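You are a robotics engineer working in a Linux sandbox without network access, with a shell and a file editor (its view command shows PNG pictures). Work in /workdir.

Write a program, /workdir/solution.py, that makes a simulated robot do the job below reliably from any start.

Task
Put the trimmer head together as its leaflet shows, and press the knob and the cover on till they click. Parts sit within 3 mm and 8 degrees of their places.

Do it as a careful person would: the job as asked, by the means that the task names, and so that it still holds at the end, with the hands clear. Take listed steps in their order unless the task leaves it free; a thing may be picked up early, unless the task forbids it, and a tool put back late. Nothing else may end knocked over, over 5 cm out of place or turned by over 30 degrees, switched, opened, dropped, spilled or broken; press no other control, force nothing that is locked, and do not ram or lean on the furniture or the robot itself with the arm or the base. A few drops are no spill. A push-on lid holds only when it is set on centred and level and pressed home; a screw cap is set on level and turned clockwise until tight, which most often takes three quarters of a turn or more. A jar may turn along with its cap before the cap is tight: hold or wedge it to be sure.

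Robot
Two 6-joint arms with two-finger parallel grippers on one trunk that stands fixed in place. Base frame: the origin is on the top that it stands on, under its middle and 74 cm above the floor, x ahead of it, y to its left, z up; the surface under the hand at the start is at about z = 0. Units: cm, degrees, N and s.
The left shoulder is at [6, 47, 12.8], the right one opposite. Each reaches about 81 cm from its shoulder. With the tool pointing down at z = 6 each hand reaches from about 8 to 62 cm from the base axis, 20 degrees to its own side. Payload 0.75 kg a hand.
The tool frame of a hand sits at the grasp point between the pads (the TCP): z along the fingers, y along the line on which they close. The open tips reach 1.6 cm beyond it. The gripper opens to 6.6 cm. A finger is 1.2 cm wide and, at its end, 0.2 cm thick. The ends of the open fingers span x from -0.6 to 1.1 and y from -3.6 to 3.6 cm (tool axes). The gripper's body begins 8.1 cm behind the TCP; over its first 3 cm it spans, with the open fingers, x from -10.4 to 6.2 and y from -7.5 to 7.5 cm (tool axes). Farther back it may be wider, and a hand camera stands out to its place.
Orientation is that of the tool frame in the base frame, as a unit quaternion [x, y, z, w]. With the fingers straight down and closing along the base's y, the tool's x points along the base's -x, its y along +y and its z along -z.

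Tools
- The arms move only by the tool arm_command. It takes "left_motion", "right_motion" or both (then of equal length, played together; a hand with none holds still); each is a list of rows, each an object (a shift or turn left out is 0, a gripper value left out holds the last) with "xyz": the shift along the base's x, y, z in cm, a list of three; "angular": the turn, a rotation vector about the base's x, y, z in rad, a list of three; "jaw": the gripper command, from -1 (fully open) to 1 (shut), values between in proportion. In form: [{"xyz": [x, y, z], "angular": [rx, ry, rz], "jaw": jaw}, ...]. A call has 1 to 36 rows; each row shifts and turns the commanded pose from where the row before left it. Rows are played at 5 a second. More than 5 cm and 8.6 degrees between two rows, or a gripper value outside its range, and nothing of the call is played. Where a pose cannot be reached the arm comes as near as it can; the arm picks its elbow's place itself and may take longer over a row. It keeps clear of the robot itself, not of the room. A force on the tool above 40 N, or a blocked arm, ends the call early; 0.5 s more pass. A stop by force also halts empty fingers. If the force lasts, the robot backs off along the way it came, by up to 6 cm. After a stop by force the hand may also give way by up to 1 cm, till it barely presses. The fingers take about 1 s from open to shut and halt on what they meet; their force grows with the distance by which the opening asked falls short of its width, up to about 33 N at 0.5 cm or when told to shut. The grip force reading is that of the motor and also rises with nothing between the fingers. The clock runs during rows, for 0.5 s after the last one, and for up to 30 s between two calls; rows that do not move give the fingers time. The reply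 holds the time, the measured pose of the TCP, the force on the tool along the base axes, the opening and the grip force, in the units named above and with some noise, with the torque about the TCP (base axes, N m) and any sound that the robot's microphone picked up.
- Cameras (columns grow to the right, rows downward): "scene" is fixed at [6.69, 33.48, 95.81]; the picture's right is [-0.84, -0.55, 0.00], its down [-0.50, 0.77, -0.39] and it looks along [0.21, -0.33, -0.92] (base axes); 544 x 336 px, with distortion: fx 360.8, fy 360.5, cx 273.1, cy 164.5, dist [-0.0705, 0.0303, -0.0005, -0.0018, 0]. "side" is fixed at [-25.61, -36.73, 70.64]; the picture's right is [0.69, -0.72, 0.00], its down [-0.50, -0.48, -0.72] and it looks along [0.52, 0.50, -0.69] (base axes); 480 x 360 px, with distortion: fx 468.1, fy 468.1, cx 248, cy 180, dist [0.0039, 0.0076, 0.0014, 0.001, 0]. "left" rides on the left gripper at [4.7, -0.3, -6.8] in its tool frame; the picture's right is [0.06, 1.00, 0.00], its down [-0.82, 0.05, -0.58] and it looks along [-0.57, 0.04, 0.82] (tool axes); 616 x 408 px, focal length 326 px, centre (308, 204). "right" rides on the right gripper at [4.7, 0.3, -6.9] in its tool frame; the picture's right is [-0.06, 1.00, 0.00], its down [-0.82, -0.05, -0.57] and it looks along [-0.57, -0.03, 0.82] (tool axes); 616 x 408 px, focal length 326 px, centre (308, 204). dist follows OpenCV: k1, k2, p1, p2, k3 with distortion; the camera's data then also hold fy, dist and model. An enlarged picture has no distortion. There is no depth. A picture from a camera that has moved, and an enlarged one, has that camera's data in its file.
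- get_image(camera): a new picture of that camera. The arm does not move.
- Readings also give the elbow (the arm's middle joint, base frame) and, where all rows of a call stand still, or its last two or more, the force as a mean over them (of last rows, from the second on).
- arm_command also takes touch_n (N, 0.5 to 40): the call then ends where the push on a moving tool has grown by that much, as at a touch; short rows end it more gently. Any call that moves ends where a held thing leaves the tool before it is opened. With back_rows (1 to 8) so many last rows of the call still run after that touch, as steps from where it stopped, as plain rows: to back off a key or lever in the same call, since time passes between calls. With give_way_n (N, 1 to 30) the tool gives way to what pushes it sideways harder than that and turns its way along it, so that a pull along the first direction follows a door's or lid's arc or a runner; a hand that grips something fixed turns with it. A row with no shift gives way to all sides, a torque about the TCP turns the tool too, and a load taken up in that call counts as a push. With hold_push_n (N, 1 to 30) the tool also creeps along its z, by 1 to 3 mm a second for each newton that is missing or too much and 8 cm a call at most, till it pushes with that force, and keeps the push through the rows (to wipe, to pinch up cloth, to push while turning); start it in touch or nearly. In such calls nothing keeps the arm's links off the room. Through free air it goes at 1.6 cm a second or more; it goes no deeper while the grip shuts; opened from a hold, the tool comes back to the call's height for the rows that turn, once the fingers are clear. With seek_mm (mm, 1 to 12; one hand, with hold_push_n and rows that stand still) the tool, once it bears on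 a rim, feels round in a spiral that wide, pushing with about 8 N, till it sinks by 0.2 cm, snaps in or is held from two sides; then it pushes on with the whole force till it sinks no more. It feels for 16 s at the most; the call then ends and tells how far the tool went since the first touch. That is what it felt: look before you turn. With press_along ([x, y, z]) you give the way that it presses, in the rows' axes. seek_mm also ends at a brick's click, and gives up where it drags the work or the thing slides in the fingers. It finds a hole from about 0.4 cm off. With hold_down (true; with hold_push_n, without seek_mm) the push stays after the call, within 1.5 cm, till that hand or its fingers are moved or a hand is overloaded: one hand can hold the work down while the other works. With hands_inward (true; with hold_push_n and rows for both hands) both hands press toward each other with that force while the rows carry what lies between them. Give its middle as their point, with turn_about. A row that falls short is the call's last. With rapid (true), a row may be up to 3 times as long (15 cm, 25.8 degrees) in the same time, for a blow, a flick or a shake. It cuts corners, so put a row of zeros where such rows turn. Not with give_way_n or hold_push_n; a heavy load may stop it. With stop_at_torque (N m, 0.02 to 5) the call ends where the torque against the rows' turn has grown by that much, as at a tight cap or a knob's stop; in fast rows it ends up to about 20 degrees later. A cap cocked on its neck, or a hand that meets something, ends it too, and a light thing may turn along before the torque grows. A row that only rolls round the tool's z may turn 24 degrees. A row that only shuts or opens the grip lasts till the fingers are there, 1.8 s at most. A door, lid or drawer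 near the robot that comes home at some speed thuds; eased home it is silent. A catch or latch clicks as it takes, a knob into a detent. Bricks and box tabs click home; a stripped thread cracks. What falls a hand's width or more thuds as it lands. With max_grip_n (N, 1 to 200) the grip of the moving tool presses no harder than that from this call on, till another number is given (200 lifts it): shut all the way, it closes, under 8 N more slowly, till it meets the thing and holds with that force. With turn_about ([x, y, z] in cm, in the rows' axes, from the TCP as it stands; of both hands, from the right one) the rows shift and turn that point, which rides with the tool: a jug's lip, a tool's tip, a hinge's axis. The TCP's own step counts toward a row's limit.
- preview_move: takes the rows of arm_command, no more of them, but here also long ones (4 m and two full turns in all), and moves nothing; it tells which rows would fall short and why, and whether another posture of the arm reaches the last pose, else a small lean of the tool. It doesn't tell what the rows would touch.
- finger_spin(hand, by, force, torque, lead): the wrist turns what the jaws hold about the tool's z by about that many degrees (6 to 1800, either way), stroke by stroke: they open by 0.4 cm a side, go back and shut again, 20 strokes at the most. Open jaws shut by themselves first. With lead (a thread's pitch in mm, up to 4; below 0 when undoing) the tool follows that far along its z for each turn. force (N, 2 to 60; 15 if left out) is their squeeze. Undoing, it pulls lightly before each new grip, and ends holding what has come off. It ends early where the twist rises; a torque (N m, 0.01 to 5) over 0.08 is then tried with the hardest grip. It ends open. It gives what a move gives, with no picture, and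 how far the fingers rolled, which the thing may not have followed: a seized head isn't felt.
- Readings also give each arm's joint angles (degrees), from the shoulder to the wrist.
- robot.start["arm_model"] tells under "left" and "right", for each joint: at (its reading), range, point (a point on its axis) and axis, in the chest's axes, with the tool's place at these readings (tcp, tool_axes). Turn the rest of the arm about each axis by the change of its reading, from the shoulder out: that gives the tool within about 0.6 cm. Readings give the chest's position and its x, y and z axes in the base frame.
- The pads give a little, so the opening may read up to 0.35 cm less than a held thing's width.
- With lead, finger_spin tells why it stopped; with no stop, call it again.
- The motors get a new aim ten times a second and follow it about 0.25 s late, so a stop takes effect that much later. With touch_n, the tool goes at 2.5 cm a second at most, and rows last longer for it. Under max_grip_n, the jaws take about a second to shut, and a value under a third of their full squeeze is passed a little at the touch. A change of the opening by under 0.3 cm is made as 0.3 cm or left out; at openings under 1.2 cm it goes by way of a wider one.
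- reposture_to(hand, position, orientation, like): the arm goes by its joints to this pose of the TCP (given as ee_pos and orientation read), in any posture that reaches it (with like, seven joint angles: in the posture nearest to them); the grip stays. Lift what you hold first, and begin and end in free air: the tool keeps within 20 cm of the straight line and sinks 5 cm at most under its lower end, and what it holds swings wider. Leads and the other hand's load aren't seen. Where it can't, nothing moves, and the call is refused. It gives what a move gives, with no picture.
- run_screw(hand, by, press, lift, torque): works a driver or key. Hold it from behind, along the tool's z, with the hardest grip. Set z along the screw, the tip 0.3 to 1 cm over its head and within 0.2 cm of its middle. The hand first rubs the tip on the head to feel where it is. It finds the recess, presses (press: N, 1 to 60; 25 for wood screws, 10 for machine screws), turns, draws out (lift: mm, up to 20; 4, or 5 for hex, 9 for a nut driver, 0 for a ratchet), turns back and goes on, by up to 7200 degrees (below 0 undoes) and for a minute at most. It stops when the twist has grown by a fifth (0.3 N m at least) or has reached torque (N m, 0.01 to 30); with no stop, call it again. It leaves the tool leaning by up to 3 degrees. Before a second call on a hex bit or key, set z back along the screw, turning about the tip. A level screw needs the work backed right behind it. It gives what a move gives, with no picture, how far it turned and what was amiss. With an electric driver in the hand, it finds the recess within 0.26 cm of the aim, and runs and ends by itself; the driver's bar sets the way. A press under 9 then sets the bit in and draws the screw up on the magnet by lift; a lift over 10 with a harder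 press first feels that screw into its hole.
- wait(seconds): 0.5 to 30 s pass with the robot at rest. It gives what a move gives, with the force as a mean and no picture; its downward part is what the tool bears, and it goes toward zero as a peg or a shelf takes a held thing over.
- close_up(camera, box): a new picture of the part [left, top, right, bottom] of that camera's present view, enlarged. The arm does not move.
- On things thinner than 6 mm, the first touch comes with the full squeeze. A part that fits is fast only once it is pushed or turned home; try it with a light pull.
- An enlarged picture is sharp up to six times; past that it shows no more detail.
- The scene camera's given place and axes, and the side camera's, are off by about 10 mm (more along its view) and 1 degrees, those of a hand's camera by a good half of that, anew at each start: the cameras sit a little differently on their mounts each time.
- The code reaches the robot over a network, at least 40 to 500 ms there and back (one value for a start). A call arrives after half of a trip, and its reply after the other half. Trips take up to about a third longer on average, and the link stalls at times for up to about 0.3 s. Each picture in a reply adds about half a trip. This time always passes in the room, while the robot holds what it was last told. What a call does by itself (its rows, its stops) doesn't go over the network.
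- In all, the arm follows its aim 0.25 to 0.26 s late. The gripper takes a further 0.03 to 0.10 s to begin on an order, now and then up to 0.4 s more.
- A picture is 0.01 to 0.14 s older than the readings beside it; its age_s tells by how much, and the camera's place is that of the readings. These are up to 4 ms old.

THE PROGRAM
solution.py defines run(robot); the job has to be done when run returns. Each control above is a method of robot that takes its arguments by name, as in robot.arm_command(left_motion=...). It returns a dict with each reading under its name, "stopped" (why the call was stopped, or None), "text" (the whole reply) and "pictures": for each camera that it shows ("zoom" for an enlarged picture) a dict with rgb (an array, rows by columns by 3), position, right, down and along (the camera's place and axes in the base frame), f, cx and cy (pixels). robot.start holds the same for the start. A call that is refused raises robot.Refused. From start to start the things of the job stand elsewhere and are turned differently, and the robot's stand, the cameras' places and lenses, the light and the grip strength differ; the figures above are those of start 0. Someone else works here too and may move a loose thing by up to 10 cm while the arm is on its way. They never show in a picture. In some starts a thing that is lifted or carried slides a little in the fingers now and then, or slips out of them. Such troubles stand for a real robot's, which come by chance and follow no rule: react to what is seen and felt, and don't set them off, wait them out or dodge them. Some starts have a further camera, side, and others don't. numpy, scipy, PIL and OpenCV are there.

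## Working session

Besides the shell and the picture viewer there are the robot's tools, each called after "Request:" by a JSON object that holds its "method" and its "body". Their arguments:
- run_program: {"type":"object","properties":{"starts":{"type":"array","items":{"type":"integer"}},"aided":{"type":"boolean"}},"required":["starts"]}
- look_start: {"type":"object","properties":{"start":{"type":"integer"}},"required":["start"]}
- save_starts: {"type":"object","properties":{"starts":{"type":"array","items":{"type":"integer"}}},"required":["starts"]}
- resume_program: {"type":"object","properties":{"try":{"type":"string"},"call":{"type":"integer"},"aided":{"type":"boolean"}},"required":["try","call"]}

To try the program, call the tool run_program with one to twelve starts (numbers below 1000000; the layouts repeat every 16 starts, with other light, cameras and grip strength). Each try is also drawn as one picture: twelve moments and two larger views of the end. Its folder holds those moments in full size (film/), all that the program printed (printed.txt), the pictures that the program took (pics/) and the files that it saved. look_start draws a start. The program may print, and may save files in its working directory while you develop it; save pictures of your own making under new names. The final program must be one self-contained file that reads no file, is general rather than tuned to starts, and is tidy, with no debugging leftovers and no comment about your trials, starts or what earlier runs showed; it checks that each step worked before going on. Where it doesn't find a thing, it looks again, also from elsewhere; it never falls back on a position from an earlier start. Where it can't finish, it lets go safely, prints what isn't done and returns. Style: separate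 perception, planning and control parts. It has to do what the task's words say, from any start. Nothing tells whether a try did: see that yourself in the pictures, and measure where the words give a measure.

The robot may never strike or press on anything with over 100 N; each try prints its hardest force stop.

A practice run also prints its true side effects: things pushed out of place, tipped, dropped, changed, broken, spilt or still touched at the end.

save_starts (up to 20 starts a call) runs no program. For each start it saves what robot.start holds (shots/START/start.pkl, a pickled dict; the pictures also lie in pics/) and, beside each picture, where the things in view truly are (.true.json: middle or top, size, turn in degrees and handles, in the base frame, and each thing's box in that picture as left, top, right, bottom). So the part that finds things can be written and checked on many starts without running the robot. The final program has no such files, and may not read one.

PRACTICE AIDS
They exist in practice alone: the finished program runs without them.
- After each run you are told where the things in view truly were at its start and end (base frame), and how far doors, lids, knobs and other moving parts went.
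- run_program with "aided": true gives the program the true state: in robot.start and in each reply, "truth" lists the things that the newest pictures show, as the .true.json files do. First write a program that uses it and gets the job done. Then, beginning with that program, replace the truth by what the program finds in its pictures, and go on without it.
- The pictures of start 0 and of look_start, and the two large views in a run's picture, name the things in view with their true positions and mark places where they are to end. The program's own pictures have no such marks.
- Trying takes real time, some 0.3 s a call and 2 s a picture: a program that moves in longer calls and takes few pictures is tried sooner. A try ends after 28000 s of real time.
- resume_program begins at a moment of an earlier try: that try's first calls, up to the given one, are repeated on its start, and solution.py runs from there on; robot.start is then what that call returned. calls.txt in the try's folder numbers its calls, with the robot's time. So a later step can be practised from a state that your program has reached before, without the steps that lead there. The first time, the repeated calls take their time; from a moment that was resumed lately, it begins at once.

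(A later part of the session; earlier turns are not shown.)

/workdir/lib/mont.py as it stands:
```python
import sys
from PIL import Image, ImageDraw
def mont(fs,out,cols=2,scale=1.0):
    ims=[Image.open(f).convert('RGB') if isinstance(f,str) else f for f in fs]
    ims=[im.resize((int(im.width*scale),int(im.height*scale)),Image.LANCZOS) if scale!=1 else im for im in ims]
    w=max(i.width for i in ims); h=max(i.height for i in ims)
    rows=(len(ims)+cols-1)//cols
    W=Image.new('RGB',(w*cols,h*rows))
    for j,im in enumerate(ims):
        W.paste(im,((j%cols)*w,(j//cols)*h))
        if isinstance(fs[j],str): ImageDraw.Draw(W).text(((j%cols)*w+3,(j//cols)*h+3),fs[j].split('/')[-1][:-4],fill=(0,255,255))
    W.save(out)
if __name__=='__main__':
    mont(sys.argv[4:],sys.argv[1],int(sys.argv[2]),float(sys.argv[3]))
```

View /workdir/tmp/m.png

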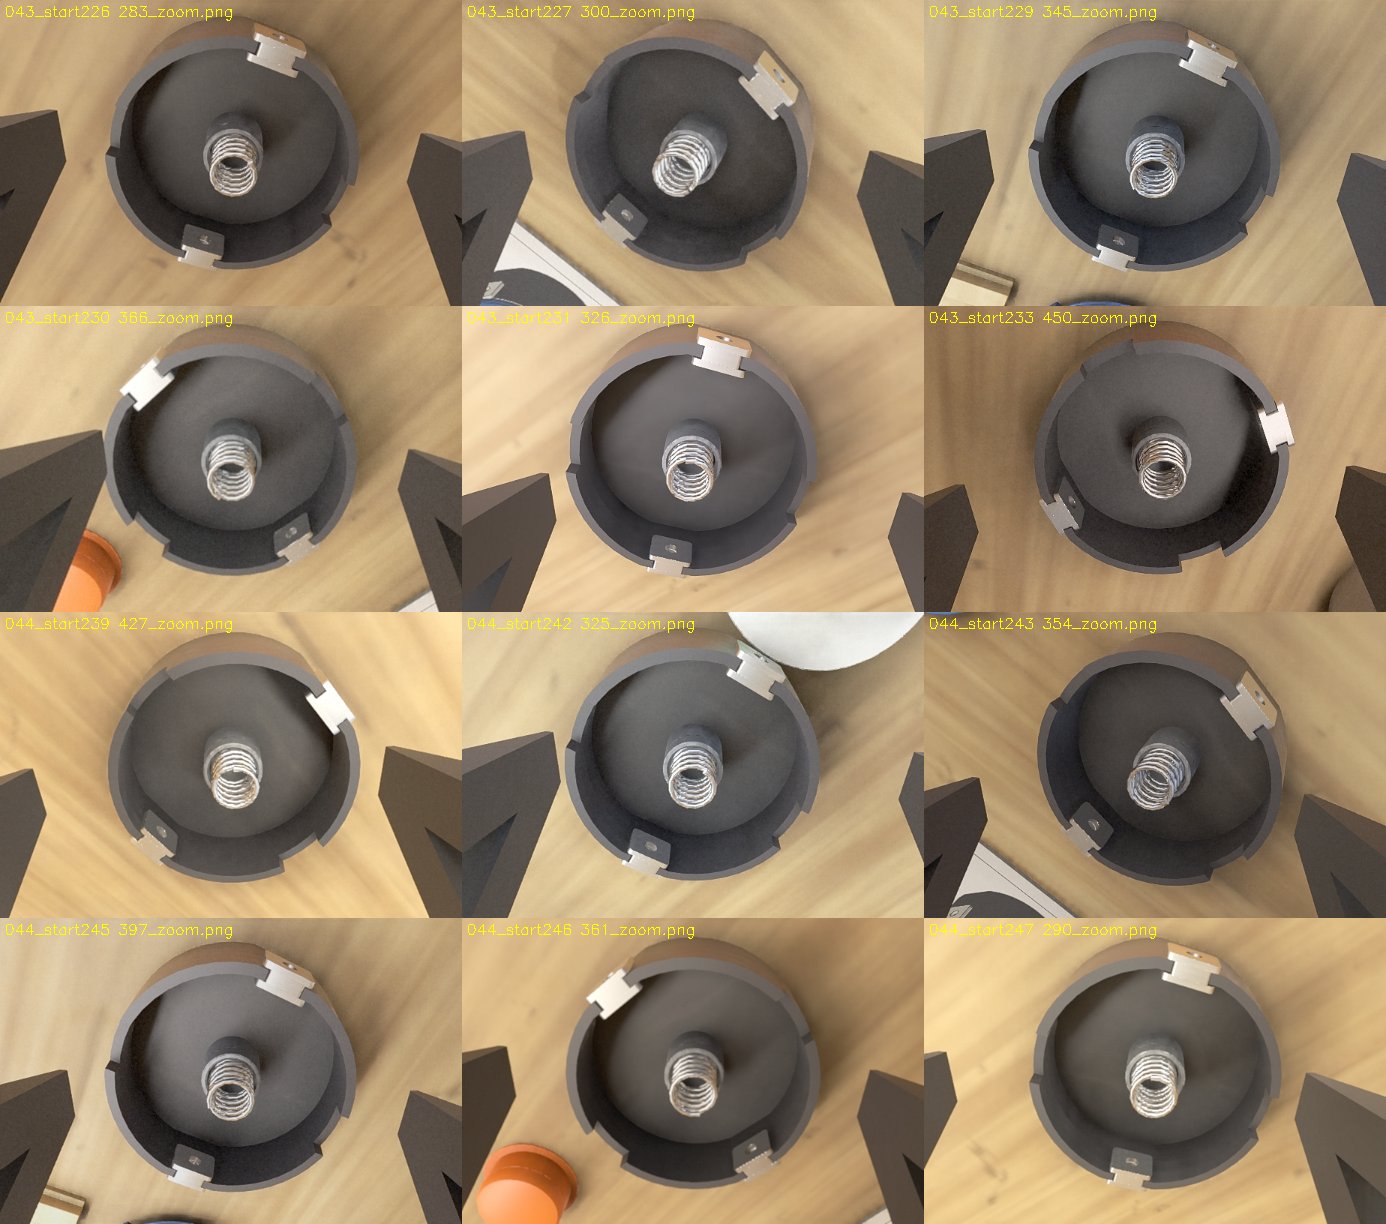

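Request:
{"method": "run_program", "body": {"starts": [248,249,250,251,252,253,254,255,257,259,261,265], "aided": false}}

```text
start 248: the program ran to its end; ended at 691 s after 400 calls; force stops 0; side effects: none; picture: runs/045_start248/film.png
truly, at the start (base frame, cm): trimmer head housing middle [32.0, 1.1, 1.9], turned 97.0 degrees; line eyelet middle [33.3, 29.2, 0.9], turned -65.0 degrees; line eyelet middle [24.3, 12.2, 0.9], turned -119.0 degrees; drive hub middle [21.5, -1.9, 1.1], turned -45.0 degrees; bump spring middle [21.5, 4.9, 1.3], turned -169.0 degrees; wound spool middle [42.1, 17.5, 2.2], turned 107.0 degrees; bump knob middle [27.1, -15.0, 1.4], turned -81.0 degrees; spool cover middle [39.9, -14.0, 1.3], turned 111.0 degrees; trimmer head leaflet middle [61.6, -4.5, 13.3], turned -85.0 degrees
truly, at the end (base frame, cm): trimmer head housing middle [31.9, 0.7, 1.9], turned 96.0 degrees; line eyelet middle [31.4, 5.6, 2.9], turned -84.0 degrees; line eyelet middle [32.5, -4.1, 2.9], turned -84.0 degrees; drive hub middle [31.9, 0.8, 1.5], turned -23.0 degrees; bump spring middle [32.0, 0.7, 3.1], turned 178.0 degrees; wound spool middle [31.9, 0.8, 3.1], turned 99.0 degrees; bump knob middle [31.9, 0.8, 5.0], turned -89.0 degrees; spool cover middle [31.9, 0.7, 4.3], turned 97.0 degrees
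The trimmer head is together.

start 249: the program ran to its end; ended at 846 s after 494 calls; force stops 0; side effects: none; picture: runs/045_start249/film.png
truly, at the start (base frame, cm): trimmer head housing middle [17.0, -6.2, 1.9], turned 37.0 degrees; line eyelet middle [24.6, 22.7, 0.9], turned 103.0 degrees; line eyelet middle [12.5, -17.2, 0.9], turned 162.0 degrees; drive hub middle [22.9, 4.6, 1.1], turned -99.0 degrees; bump spring middle [27.6, -21.3, 1.3], turned -51.0 degrees; wound spool middle [8.4, 17.8, 2.2], turned 153.0 degrees; bump knob middle [20.1, -18.1, 1.4], turned -174.0 degrees; spool cover middle [3.2, -29.9, 1.3], turned -131.0 degrees
truly, at the end (base frame, cm): trimmer head housing middle [17.2, -6.3, 1.9], turned 37.0 degrees; line eyelet middle [13.3, -9.2, 2.9], turned -143.0 degrees; line eyelet middle [21.1, -3.5, 2.9], turned 37.0 degrees; wound spool middle [17.2, -6.3, 3.1], turned 160.0 degrees; bump knob middle [17.2, -6.3, 5.0], turned -166.0 degrees; spool cover middle [17.2, -6.3, 4.3], turned -143.0 degrees
The trimmer head is together.

start 250: the program ran to its end; ended at 669 s after 392 calls; force stops 0; side effects: none; picture: runs/045_start250/film.png
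truly, at the start (base frame, cm): trimmer head housing middle [28.8, 11.1, 1.9], turned -78.0 degrees; line eyelet middle [19.6, 10.0, 0.9], turned 81.0 degrees; line eyelet middle [39.2, 27.7, 0.9], turned 120.0 degrees; drive hub middle [28.5, 20.6, 1.1], turned -24.0 degrees; bump spring middle [15.5, 0.9, 1.3], turned 40.0 degrees; wound spool middle [19.9, 36.8, 2.2], turned 112.0 degrees; bump knob middle [39.1, -9.1, 1.4], turned 68.0 degrees; spool cover middle [25.1, -24.4, 1.5], turned -37.0 degrees; trimmer head leaflet middle [58.7, 10.3, 13.3], turned -96.0 degrees
truly, at the end (base frame, cm): trimmer head housing middle [28.6, 10.6, 1.9], turned -79.0 degrees; line eyelet middle [27.6, 15.4, 2.9], turned 101.0 degrees; line eyelet middle [29.5, 5.8, 2.9], turned 101.0 degrees; drive hub middle [28.5, 10.6, 1.5], turned -19.0 degrees; bump spring middle [28.5, 10.7, 3.1], turned 61.0 degrees; wound spool middle [28.5, 10.7, 3.1], turned 106.0 degrees; bump knob middle [28.5, 10.7, 5.0], turned 94.0 degrees; spool cover middle [28.6, 10.6, 4.3], turned -79.0 degrees
Taking a step up again: the spring is not where it was
The trimmer head is together.

start 251: the program ran to its end; ended at 686 s after 396 calls; force stops 0; side effects: none; picture: runs/045_start251/film.png
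truly, at the start (base frame, cm): trimmer head housing middle [25.8, 6.9, 1.9], turned -32.0 degrees; line eyelet middle [11.1, 29.5, 0.9], turned -71.0 degrees; line eyelet middle [36.3, 27.4, 0.9], turned -91.0 degrees; drive hub middle [22.3, 31.0, 1.1], turned 158.0 degrees; bump spring middle [45.6, 0.4, 1.3], turned -55.0 degrees; wound spool middle [41.9, 43.9, 2.2], turned 6.0 degrees; bump knob middle [21.4, -10.1, 1.4], turned 153.0 degrees; spool cover middle [43.7, -18.0, 1.3], turned 83.0 degrees; trimmer head leaflet middle [67.4, 7.6, 13.3], turned -84.0 degrees
truly, at the end (base frame, cm): trimmer head housing middle [25.4, 7.2, 1.9], turned -35.0 degrees; line eyelet middle [29.3, 4.4, 2.9], turned -36.0 degrees; line eyelet middle [21.4, 9.9, 2.9], turned 144.0 degrees; drive hub middle [25.4, 7.2, 1.5], turned 145.0 degrees; bump spring middle [25.4, 7.2, 3.1], turned -41.0 degrees; wound spool middle [25.3, 7.2, 3.1], turned -44.0 degrees; bump knob middle [25.3, 7.2, 5.0], turned 161.0 degrees; spool cover middle [25.4, 7.2, 4.3], turned 145.0 degrees
The trimmer head is together.

start 252: the program ran to its end; ended at 731 s after 401 calls; force stops 0; side effects: none; picture: runs/045_start252/film.png
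truly, at the start (base frame, cm): trimmer head housing middle [34.1, 4.0, 1.9], turned -91.0 degrees; line eyelet middle [28.0, -10.7, 0.9], turned 64.0 degrees; line eyelet middle [18.0, 14.3, 0.9], turned -79.0 degrees; drive hub middle [14.3, 19.4, 1.1], turned 172.0 degrees; bump spring middle [32.1, -6.5, 1.3], turned -105.0 degrees; wound spool middle [24.2, 29.4, 2.2], turned 172.0 degrees; bump knob middle [11.5, -12.2, 1.4], turned 117.0 degrees; spool cover middle [50.2, -23.8, 1.3], turned -173.0 degrees; trimmer head leaflet middle [61.3, 8.5, 13.3], turned -72.0 degrees
truly, at the end (base frame, cm): trimmer head housing middle [34.1, 4.3, 1.9], turned -92.0 degrees; line eyelet middle [33.9, -0.5, 2.9], turned 87.0 degrees; line eyelet middle [34.3, 9.2, 2.9], turned -92.0 degrees; drive hub middle [34.0, 4.3, 1.5], turned 148.0 degrees; bump spring middle [34.0, 4.3, 3.1], turned -101.0 degrees; wound spool middle [34.0, 4.3, 3.1], turned 153.0 degrees; bump knob middle [34.0, 4.3, 5.0], turned 53.0 degrees; spool cover middle [34.1, 4.3, 4.3], turned -92.0 degrees
Taking a step up again: the spring is not where it was
The trimmer head is together.

start 253: the program ran to its end; ended at 606 s after 390 calls; force stops 0; side effects: none; picture: runs/045_start253/film.png
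truly, at the start (base frame, cm): trimmer head housing middle [37.6, 20.0, 1.9], turned -102.0 degrees; line eyelet middle [33.4, 10.8, 0.9], turned 20.0 degrees; line eyelet middle [36.1, 31.2, 0.9], turned -166.0 degrees; drive hub middle [15.4, 6.7, 1.1], turned -111.0 degrees; bump spring middle [38.8, 4.3, 1.3], turned -152.0 degrees; wound spool middle [23.9, 34.2, 2.2], turned -144.0 degrees; bump knob middle [25.4, 23.5, 1.4], turned 90.0 degrees; spool cover middle [35.7, -7.6, 1.4], turned 91.0 degrees; trimmer head leaflet middle [63.0, 24.4, 13.3], turned -74.0 degrees
truly, at the end (base frame, cm): trimmer head housing middle [37.4, 20.1, 1.9], turned -100.0 degrees; line eyelet middle [36.5, 15.3, 2.9], turned 80.0 degrees; line eyelet middle [38.3, 24.9, 2.9], turned -100.0 degrees; drive hub middle [37.4, 20.1, 1.5], turned -100.0 degrees; bump spring middle [37.3, 20.2, 3.1], turned -141.0 degrees; wound spool middle [37.3, 20.1, 3.1], turned -150.0 degrees; bump knob middle [37.3, 20.1, 5.0], turned 93.0 degrees; spool cover middle [37.4, 20.1, 4.3], turned 79.0 degrees
The trimmer head is together.

start 254: the program ran to its end; ended at 831 s after 469 calls; force stops 0; side effects: none; picture: runs/045_start254/film.png
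truly, at the start (base frame, cm): trimmer head housing middle [32.8, -1.2, 1.9], turned 166.0 degrees; line eyelet middle [17.3, -8.9, 0.9], turned 27.0 degrees; line eyelet middle [40.7, 38.5, 0.9], turned -2.0 degrees; drive hub middle [17.9, 7.7, 1.1], turned -75.0 degrees; bump spring middle [30.8, 36.2, 1.3], turned -19.0 degrees; wound spool middle [37.1, 26.2, 2.2], turned 147.0 degrees; bump knob middle [29.4, 11.1, 1.4], turned 12.0 degrees; spool cover middle [26.9, -25.0, 1.5], turned -10.0 degrees; trimmer line spool middle [69.4, 44.0, 58.2], turned -86.0 degrees; trimmer line spool middle [69.4, 30.0, 58.2], turned -97.0 degrees
truly, at the end (base frame, cm): trimmer head housing middle [25.5, -0.2, 1.9], turned 161.0 degrees; line eyelet middle [30.1, -1.7, 2.9], turned -19.0 degrees; line eyelet middle [20.9, 1.4, 2.9], turned -18.0 degrees; wound spool middle [25.5, -0.2, 3.1], turned 119.0 degrees; bump knob middle [25.5, -0.2, 5.0], turned 8.0 degrees; spool cover middle [25.5, -0.2, 4.3], turned -18.0 degrees
Taking a step up again: the cover slipped out of the fingers
The trimmer head is together.

start 255: the program ran to its end; ended at 860 s after 504 calls; force stops 0; side effects: none; picture: runs/045_start255/film.png
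truly, at the start (base frame, cm): trimmer head housing middle [16.7, -9.3, 1.9], turned 174.0 degrees; line eyelet middle [34.2, -4.2, 0.9], turned 166.0 degrees; line eyelet middle [31.2, -10.5, 0.9], turned -176.0 degrees; drive hub middle [11.3, 21.3, 1.1], turned 9.0 degrees; bump spring middle [24.3, 24.9, 1.3], turned -109.0 degrees; wound spool middle [24.3, 14.0, 2.2], turned 24.0 degrees; bump knob middle [5.1, 11.6, 1.4], turned 139.0 degrees; spool cover middle [6.1, -28.8, 1.3], turned -95.0 degrees; trimmer head leaflet middle [53.1, 9.3, 13.3], turned -76.0 degrees
truly, at the end (base frame, cm): trimmer head housing middle [29.8, -15.1, 1.9], turned -179.0 degrees; line eyelet middle [25.0, -15.2, 2.9], turned -179.0 degrees; line eyelet middle [34.7, -14.9, 2.9], turned -179.0 degrees; wound spool middle [29.8, -15.1, 3.1], turned 2.0 degrees; bump knob middle [29.8, -15.1, 5.0], turned 127.0 degrees; spool cover middle [29.8, -15.1, 4.3], turned 1.0 degrees
The trimmer head is together.

start 257: the program ran to its end; ended at 919 s after 440 calls; force stops 0; side effects: none; picture: runs/045_start257/film.png
truly, at the start (base frame, cm): trimmer head housing middle [42.6, -3.3, 1.9], turned -144.0 degrees; line eyelet middle [47.8, 16.3, 0.9], turned 1.0 degrees; line eyelet middle [44.0, 12.2, 0.9], turned 146.0 degrees; drive hub middle [26.5, 26.7, 1.1], turned -114.0 degrees; bump spring middle [26.5, 12.5, 1.3], turned -118.0 degrees; wound spool middle [14.9, 8.1, 2.2], turned -93.0 degrees; bump knob middle [18.8, -10.4, 1.4], turned 20.0 degrees; spool cover middle [43.9, -19.7, 1.3], turned -31.0 degrees; trimmer head leaflet middle [64.9, 3.4, 13.3], turned -86.0 degrees
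truly, at the end (base frame, cm): trimmer head housing middle [42.0, -3.4, 1.9], turned -134.0 degrees; line eyelet middle [38.6, -6.9, 2.9], turned 46.0 degrees; line eyelet middle [45.3, 0.1, 2.9], turned -135.0 degrees; drive hub middle [42.0, -3.4, 1.5], turned 168.0 degrees; bump spring middle [42.3, -3.1, 3.4], turned -161.0 degrees; wound spool middle [14.9, 8.1, 2.2], turned -93.0 degrees; bump knob middle [18.8, -10.4, 1.4], turned 20.0 degrees; spool cover middle [43.9, -19.7, 1.3], turned -31.0 degrees
Taking a step up again: the spring is not in its seat
Giving up: the spring is nowhere to be seen
Not fitted: spring, spool, knob, cover

start 259: the program ran to its end; ended at 697 s after 426 calls; force stops 0; side effects: none; picture: runs/045_start259/film.png
truly, at the start (base frame, cm): trimmer head housing middle [40.8, -4.6, 1.9], turned 178.0 degrees; line eyelet middle [22.6, -9.1, 0.9], turned 179.0 degrees; line eyelet middle [35.5, 4.9, 0.9], turned -107.0 degrees; drive hub middle [42.9, 27.3, 1.1], turned 147.0 degrees; bump spring middle [49.2, 6.8, 1.3], turned 96.0 degrees; wound spool middle [27.1, 17.8, 2.2], turned 86.0 degrees; bump knob middle [41.6, -42.2, 1.4], turned 139.0 degrees; spool cover middle [37.7, -19.3, 1.3], turned -138.0 degrees; trimmer head leaflet middle [62.8, -5.2, 13.3], turned -93.0 degrees
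truly, at the end (base frame, cm): trimmer head housing middle [40.5, -4.5, 1.9], turned 175.0 degrees; line eyelet middle [45.3, -4.9, 2.9], turned -5.0 degrees; line eyelet middle [35.7, -4.1, 2.9], turned 175.0 degrees; drive hub middle [40.5, -4.5, 1.5], turned 115.0 degrees; bump spring middle [40.6, -4.4, 3.1], turned 72.0 degrees; wound spool middle [40.5, -4.5, 3.1], turned 81.0 degrees; bump knob middle [40.5, -4.5, 5.0], turned -166.0 degrees; spool cover middle [40.5, -4.5, 4.3], turned 175.0 degrees
Taking a step up again: the eyelet is not where it was
The trimmer head is together.

start 261: the program ran to its end; ended at 955 s after 483 calls; force stops 0; side effects: none; picture: runs/045_start261/film.png
truly, at the start (base frame, cm): trimmer head housing middle [24.9, -1.3, 1.9], turned -89.0 degrees; line eyelet middle [7.3, 33.9, 0.9], turned -162.0 degrees; line eyelet middle [20.6, 29.6, 0.9], turned 68.0 degrees; drive hub middle [14.8, 12.7, 1.1], turned -58.0 degrees; bump spring middle [22.6, 10.1, 1.3], turned -134.0 degrees; wound spool middle [31.2, 19.5, 2.2], turned -58.0 degrees; bump knob middle [8.6, -3.6, 1.4], turned -91.0 degrees; spool cover middle [28.1, -16.3, 1.3], turned 67.0 degrees; trimmer head leaflet middle [52.6, 9.1, 13.3], turned -95.0 degrees
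truly, at the end (base frame, cm): trimmer head housing middle [24.6, -0.7, 1.9], turned -91.0 degrees; line eyelet middle [24.5, -5.6, 2.9], turned -91.0 degrees; line eyelet middle [24.7, 4.1, 2.9], turned 89.0 degrees; wound spool middle [24.6, -0.8, 3.1], turned -90.0 degrees; bump knob middle [24.6, -0.8, 5.0], turned -139.0 degrees; spool cover middle [24.6, -0.7, 4.3], turned 89.0 degrees
The trimmer head is together.

start 265: the program ran to its end; ended at 1067 s after 536 calls; force stops 0; side effects: none; picture: runs/045_start265/film.png
truly, at the start (base frame, cm): trimmer head housing middle [17.0, -6.2, 1.9], turned 37.0 degrees; line eyelet middle [24.6, 22.7, 0.9], turned 103.0 degrees; line eyelet middle [12.5, -17.2, 0.9], turned 162.0 degrees; drive hub middle [22.9, 4.6, 1.1], turned -99.0 degrees; bump spring middle [27.6, -21.3, 1.3], turned -51.0 degrees; wound spool middle [8.4, 17.8, 2.2], turned 153.0 degrees; bump knob middle [20.1, -18.1, 1.4], turned -174.0 degrees; spool cover middle [3.2, -29.9, 1.3], turned -131.0 degrees; silicone spray can middle [59.4, -37.0, 66.1], turned -92.0 degrees
truly, at the end (base frame, cm): trimmer head housing middle [16.8, -6.3, 1.9], turned 35.0 degrees; line eyelet middle [12.8, -9.1, 2.9], turned -145.0 degrees; line eyelet middle [20.7, -3.5, 2.9], turned 36.0 degrees; wound spool middle [16.9, -6.3, 3.1], turned 159.0 degrees; bump knob middle [16.9, -6.3, 5.0], turned -167.0 degrees; spool cover middle [16.8, -6.3, 4.3], turned -144.0 degrees
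Taking a step up again: the eyelet is not where it was
The trimmer head is together.
```

```bash
cd /workdir; cat show.py; ls runs/045_start257/pics/*.png | xargs -n1 basename | sort -n | tail -130 | tr '\n' ' '; echo; sed -n 235,330p runs/045_start257/calls.txt | tr '\n' ';'
```

```text
import sys
exec(open('/workdir/lib/dev.py').read())
run=sys.argv[1]; run=int(run) if run.isdigit() else run
K=more(run)['keep']; idx=[int(a) for a in sys.argv[2:] if a.lstrip('-').isdigit()]
kept([K[i] for i in idx],min(3,len(idx)),scale=1.0 if len(idx)<=6 else 0.7,marks='raw' not in sys.argv)
223_right.png 224_zoom.png 226_right.png 227_zoom.png 229_right.png 230_zoom.png 233_right.png 234_zoom.png 236_right.png 237_zoom.png 241_right.png 242_zoom.png 252_right.png 253_zoom.png 268_right.png 269_zoom.png 276_right.png 277_zoom.png 278_zoom.png 280_right.png 281_zoom.png 283_right.png 284_zoom.png 286_right.png 287_zoom.png 290_right.png 291_zoom.png 294_right.png 295_zoom.png 300_right.png 301_zoom.png 315_right.png 316_zoom.png 325_right.png 326_zoom.png 333_right.png 334_zoom.png 335_zoom.png 337_right.png 338_zoom.png 339_zoom.png 344_right.png 345_zoom.png 346_zoom.png 347_zoom.png 348_zoom.png 349_zoom.png 350_zoom.png 351_zoom.png 352_zoom.png 353_zoom.png 354_zoom.png 358_left.png 359_zoom.png 360_zoom.png 361_zoom.png 362_zoom.png 365_scene.png 366_side.png 368_left.png 371_right.png 374_right.png 375_zoom.png 376_zoom.png 380_right.png 382_right.png 383_zoom.png 384_zoom.png 387_right.png 389_right.png 391_right.png 392_zoom.png 393_zoom.png 396_left.png 399_left.png 400_zoom.png 401_zoom.png 402_zoom.png 403_zoom.png 406_right.png 407_zoom.png 408_zoom.png 409_zoom.png 410_zoom.png 413_left.png 414_zoom.png 418_right.png 420_right.png 422_right.png 423_zoom.png 424_zoom.png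 425_zoom.png 426_zoom.png 427_zoom.png 428_zoom.png 429_zoom.png 430_zoom.png 431_zoom.png 432_zoom.png 435_right.png 437_scene.png 438_side.png 440_right.png 442_right.png 444_right.png 445_zoom.png 446_zoom.png 448_right.png 449_zoom.png 452_right.png 454_right.png 455_zoom.png 457_right.png 459_right.png 460_zoom.png 461_zoom.png 462_zoom.png 464_right.png 465_zoom.png 466_zoom.png 467_zoom.png 470_right.png 471_zoom.png 474_left.png 475_zoom.png 478_right.png 479_zoom.png 483_left.png 486_right.png 487_zoom.png 
235 410.4 s get_image;236 410.5 s close_up;237 413.1 s arm_command;238 414.5 s arm_command;239 416.5 s arm_command;240 418.5 s arm_command;241 421.1 s arm_command;242 421.2 s get_image;243 421.3 s close_up;244 424.1 s close_up;245 430.1 s arm_command;246 430.1 s get_image;247 430.2 s close_up;248 432.6 s arm_command;249 432.7 s get_image;250 432.9 s close_up;251 435.2 s arm_command;252 435.3 s get_image;253 435.4 s close_up;254 438.5 s arm_command;255 438.6 s get_image;256 438.8 s close_up;257 440.7 s arm_command;258 445.3 s arm_command;259 445.4 s get_image;260 445.5 s close_up;261 448.1 s arm_command;262 450.0 s arm_command;263 451.1 s arm_command;264 452.3 s arm_command;265 452.4 s get_image;266 452.5 s close_up;267 455.4 s arm_command;268 456.6 s arm_command;269 457.8 s arm_command;270 459.1 s arm_command;271 461.1 s arm_command;272 463.1 s arm_command;273 465.1 s arm_command;274 466.6 s arm_command;275 468.0 s arm_command;276 469.6 s arm_command;277 470.9 s arm_command;278 472.2 s arm_command;279 472.2 s get_image;280 472.4 s close_up;281 475.8 s arm_command;282 477.0 s arm_command;283 478.2 s arm_command;284 479.6 s arm_command;285 481.6 s arm_command;286 483.7 s arm_command;287 485.5 s arm_command;288 487.3 s arm_command;289 487.5 s get_image;290 487.6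 s close_up;291 490.1 s arm_command;292 491.5 s arm_command;293 493.5 s arm_command;294 495.1 s arm_command;295 497.6 s arm_command;296 497.6 s get_image;297 497.7 s close_up;298 502.5 s close_up;299 504.6 s arm_command;300 504.6 s get_image;301 504.8 s close_up;302 509.5 s close_up;303 512.2 s arm_command;304 514.0 s arm_command;305 515.7 s arm_command;306 515.8 s get_image;307 515.9 s close_up;308 519.6 s close_up;309 521.3 s close_up;310 524.7 s close_up;311 528.0 s close_up;312 531.4 s close_up;313 534.0 s close_up;314 537.0 s close_up;315 539.8 s close_up;316 543.0 s close_up;317 551.7 s arm_command;318 557.9 s arm_command;319 558.0 s get_image;320 558.5 s close_up;321 562.0 s close_up;322 566.1 s close_up;323 570.2 s close_up;324 580.0 s arm_command;325 580.1 s get_image;326 580.2 s get_image;327 587.2 s arm_command;328 587.2 s get_image;329 594.5 s arm_command;330 598.6 s arm_command;
```

View /workdir/runs/045_start254/film.png

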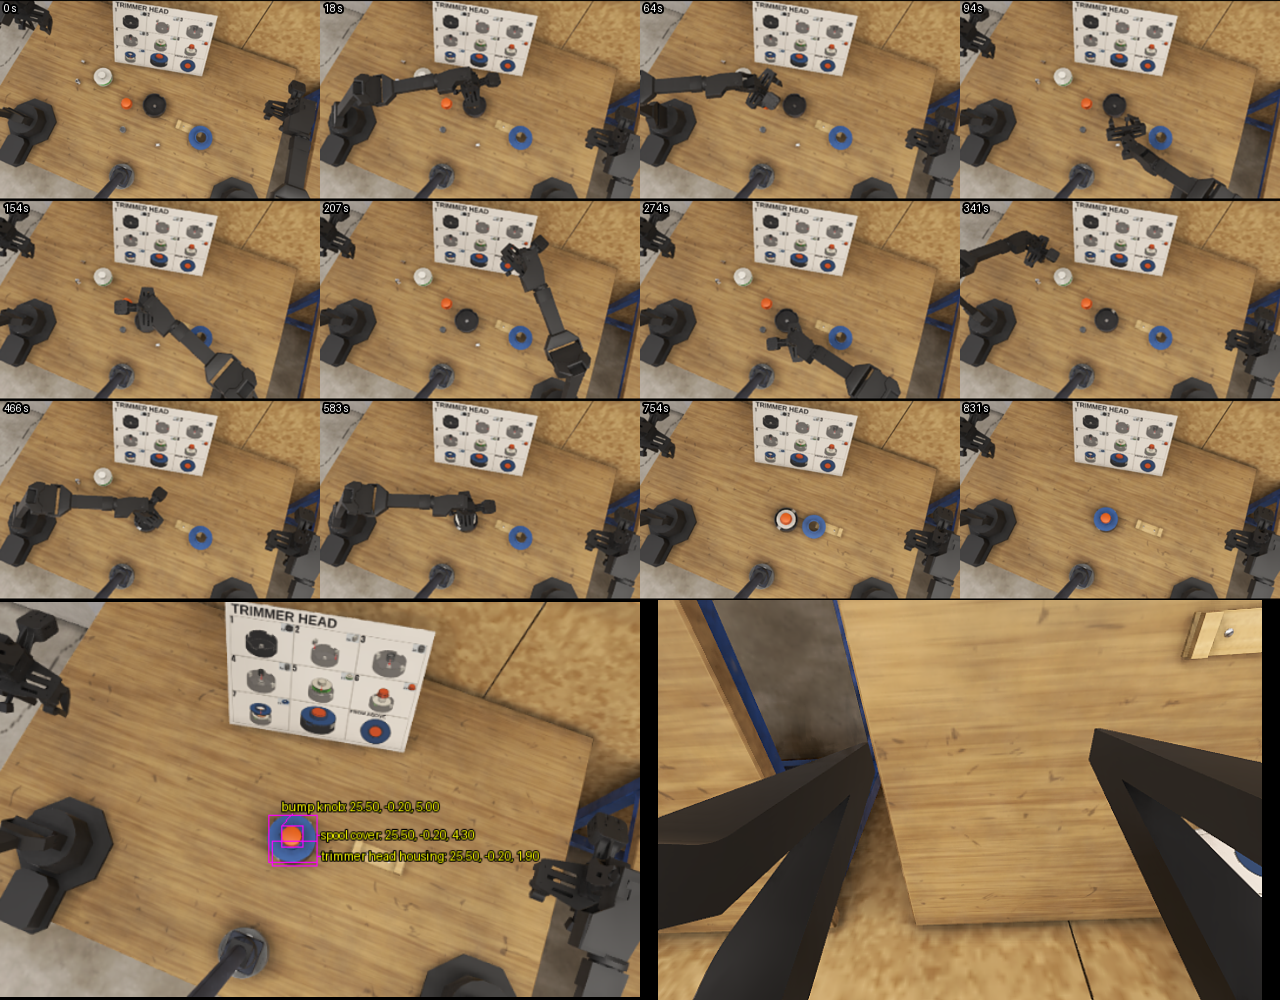

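```bash
cd /workdir; python3 - <<'E'
import cv2,numpy as np
T=[]
for n in (287,291,295,301,316,326,334,335,338,339,345,346):
    t=cv2.imread(f'runs/045_start257/pics/{n}_zoom.png'); t=cv2.resize(t,(540,358)); t=np.uint8(255*(t/255.)**0.7); cv2.putText(t,str(n),(4,16),0,0.6,(0,255,255),1); T.append(t)
cv2.imwrite('tmp/m.png',np.vstack([np.hstack(T[i:i+3]) for i in range(0,12,3)]))
E
cat lib/dev.py | head -80
```

```text
import sys,glob,pickle,json,os
sys.path.insert(0,'/workdir/lib')
from PIL import Image, ImageDraw
from mont import mont
for f in sorted(glob.glob('/workdir/src/*.py')):
    exec(compile(open(f).read(),f,'exec'))
np.set_printoptions(precision=3,suppress=True,linewidth=170)
def overlay(pic,items,label='',crop=None,scale=1):
    im=Image.fromarray(pic.rgb)
    if scale!=1: im=im.resize((im.width*scale,im.height*scale),Image.BICUBIC)
    d=ImageDraw.Draw(im)
    for shape,place,screens in items:
        o=Outline(pic,shape,place,screens,spacing=5/scale)
        if not len(o): continue
        o.search(5); m,t=o.misses(place,1.2)
        for (u,v),w in zip((o.pixels+.5)*scale-.5,t):
            d.point([(round(u),round(v)),(round(u)+1,round(v))],fill=(0,255,0) if w>0.4 else (255,0,255))
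    if crop is not None: im=im.crop([c*scale for c in crop]); d=ImageDraw.Draw(im)
    d.text((3,14),label,fill=(0,255,255))
    return im
def lastrun(): return sorted(glob.glob('/workdir/runs/*'))[-1]
def rundir(n): return glob.glob(f'/workdir/runs/{n:03d}_*')[0] if isinstance(n,int) else '/workdir/runs/'+n
def views(n):
    """groups of pictures taken from one spot in an experiment log"""
    L=pickle.load(open(rundir(n)+'/log.pkl','rb')); out=[]; st=None; cur=None; truth=None
    for e in L:
        if 'left_ee_pos' in e['r']: st=e['r']; cur=None
        if e['name'] in('get_image','close_up'):
            cam=e['kw']['camera']; p=Picture(list(e['pics'].values())[0])
            if cur is None or cur['cam']!=cam:
                cur=dict(cam=cam,pics=[],st=st,tag=e.get('tag',''),start=L[0]['r'],truth=e['r'].get('truth')); out.append(cur)
            cur['pics'].append(p)
    return out
def bundle(make,params,items,free,rounds=(3,2,1.2,1.0,1.0),verbose=True):
    """items: dicts with pics, place, screens. Fits shape parameters and the poses."""
    params=dict(params); free=list(free); p0=np.array([params[k] for k in free])
    for sigma in rounds:
        cache={}
        def get(kw):
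            key=str(kw)
            if key not in cache: cache[key]=(make(**params,**kw),[make(**{**params,k:params[k]+1e-3},**kw) for k in free])
            return cache[key]
        outs=[]
        for it in items:
            os_=[]
            for p in it['pics']:
                shape,shapes=get(getattr(p,'kw',{}))
                eye=inv(it['place'])[:3,3]; s0=shape.segments(eye); ds=[(s.segments(eye)-s0)/1e-3 for s in shapes]
                o=Outline(p,shape,it['place'],it.get('screens'),spacing=3)
                if not len(o): continue
                o.search(3*sigma+2); o.base=o.points.copy()
                o.D=np.stack([d[o.index,0]*(1-o.share)+d[o.index,1]*o.share for d in ds],-1); os_.append(o)
            outs.append(os_)
        x=np.zeros(len(free)); n=len(free)
        for _ in range(12):
            N=n+6*len(items); H=np.eye(N)*1e-1; g=np.zeros(N); H[:n,:n]+=np.eye(n)*30; g[:n]+=30*(p0-np.array([params[k] for k in free])-x)
            for i,(it,os_) in enumerate(zip(items,outs)):
                idx=np.r_[np.arange(n),n+6*i+np.arange(6)]
                if 'spread' in it:
                    S=np.diag(1/np.array(it['spread'])**2); H[np.ix_(idx[n:],idx[n:])]+=S; g[idx[n:]]+=S@untwist(inv(it['place'])@it['prior'])
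                for o in os_:
                    o.points=o.base+o.D@x
                    m,t=o.misses(it['place'],sigma); J=o.jacobian(it['place'])
                    J=np.column_stack([np.einsum('ij,ijk->ik',J[:,:3],o.D),J])
                    H[np.ix_(idx,idx)]+=(J.T*t)@J; g[idx]+=(J.T*t)@m
            d=np.linalg.solve(H,g)*1.3; x+=d[:n]
            for i,it in enumerate(items): it['place']=it['place']@twist(d[n+6*i:n+6*i+6])
        for k,v in zip(free,x): params[k]+=v
    sd=np.sqrt(np.diag(np.linalg.inv(H)))[:n]
    for it,os_ in zip(items,outs):
        it['share']=np.concatenate([o.misses(it['place'],1.2)[1] for o in os_]).mean() if os_ else 0
    if verbose:
        print('  '.join(f'{k}={params[k]:.3f}({s*1000:.0f})' for k,s in zip(free,sd))); print('shares',np.round([it['share'] for it in items],2))
    return params
def plot(series,xl=None,yl=None,size=(380,280),title='',lines=False):
    im=Image.new('RGB',size,'white'); d=ImageDraw.Draw(im); X=np.concatenate([np.ravel(s[0]) for s in series]); Y=np.concatenate([np.ravel(s[1]) for s in series])
    xl=xl or (X.min(),X.max()+1e-9); yl=yl or (Y.min(),Y.max()+1e-9)
    f=lambda x,y:(30+(x-xl[0])/(xl[1]-xl[0])*(size[0]-40),size[1]-20-(y-yl[0])/(yl[1]-yl[0])*(size[1]-35))
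    def ticks(l):
        s=10**np.floor(np.log10((l[1]-l[0])/4)); s*=[k for k in(1,2,5,10) if (l[1]-l[0])/(s*k)<=9][0]; return np.arange(np.ceil(l[0]/s)*s,l[1],s)
```

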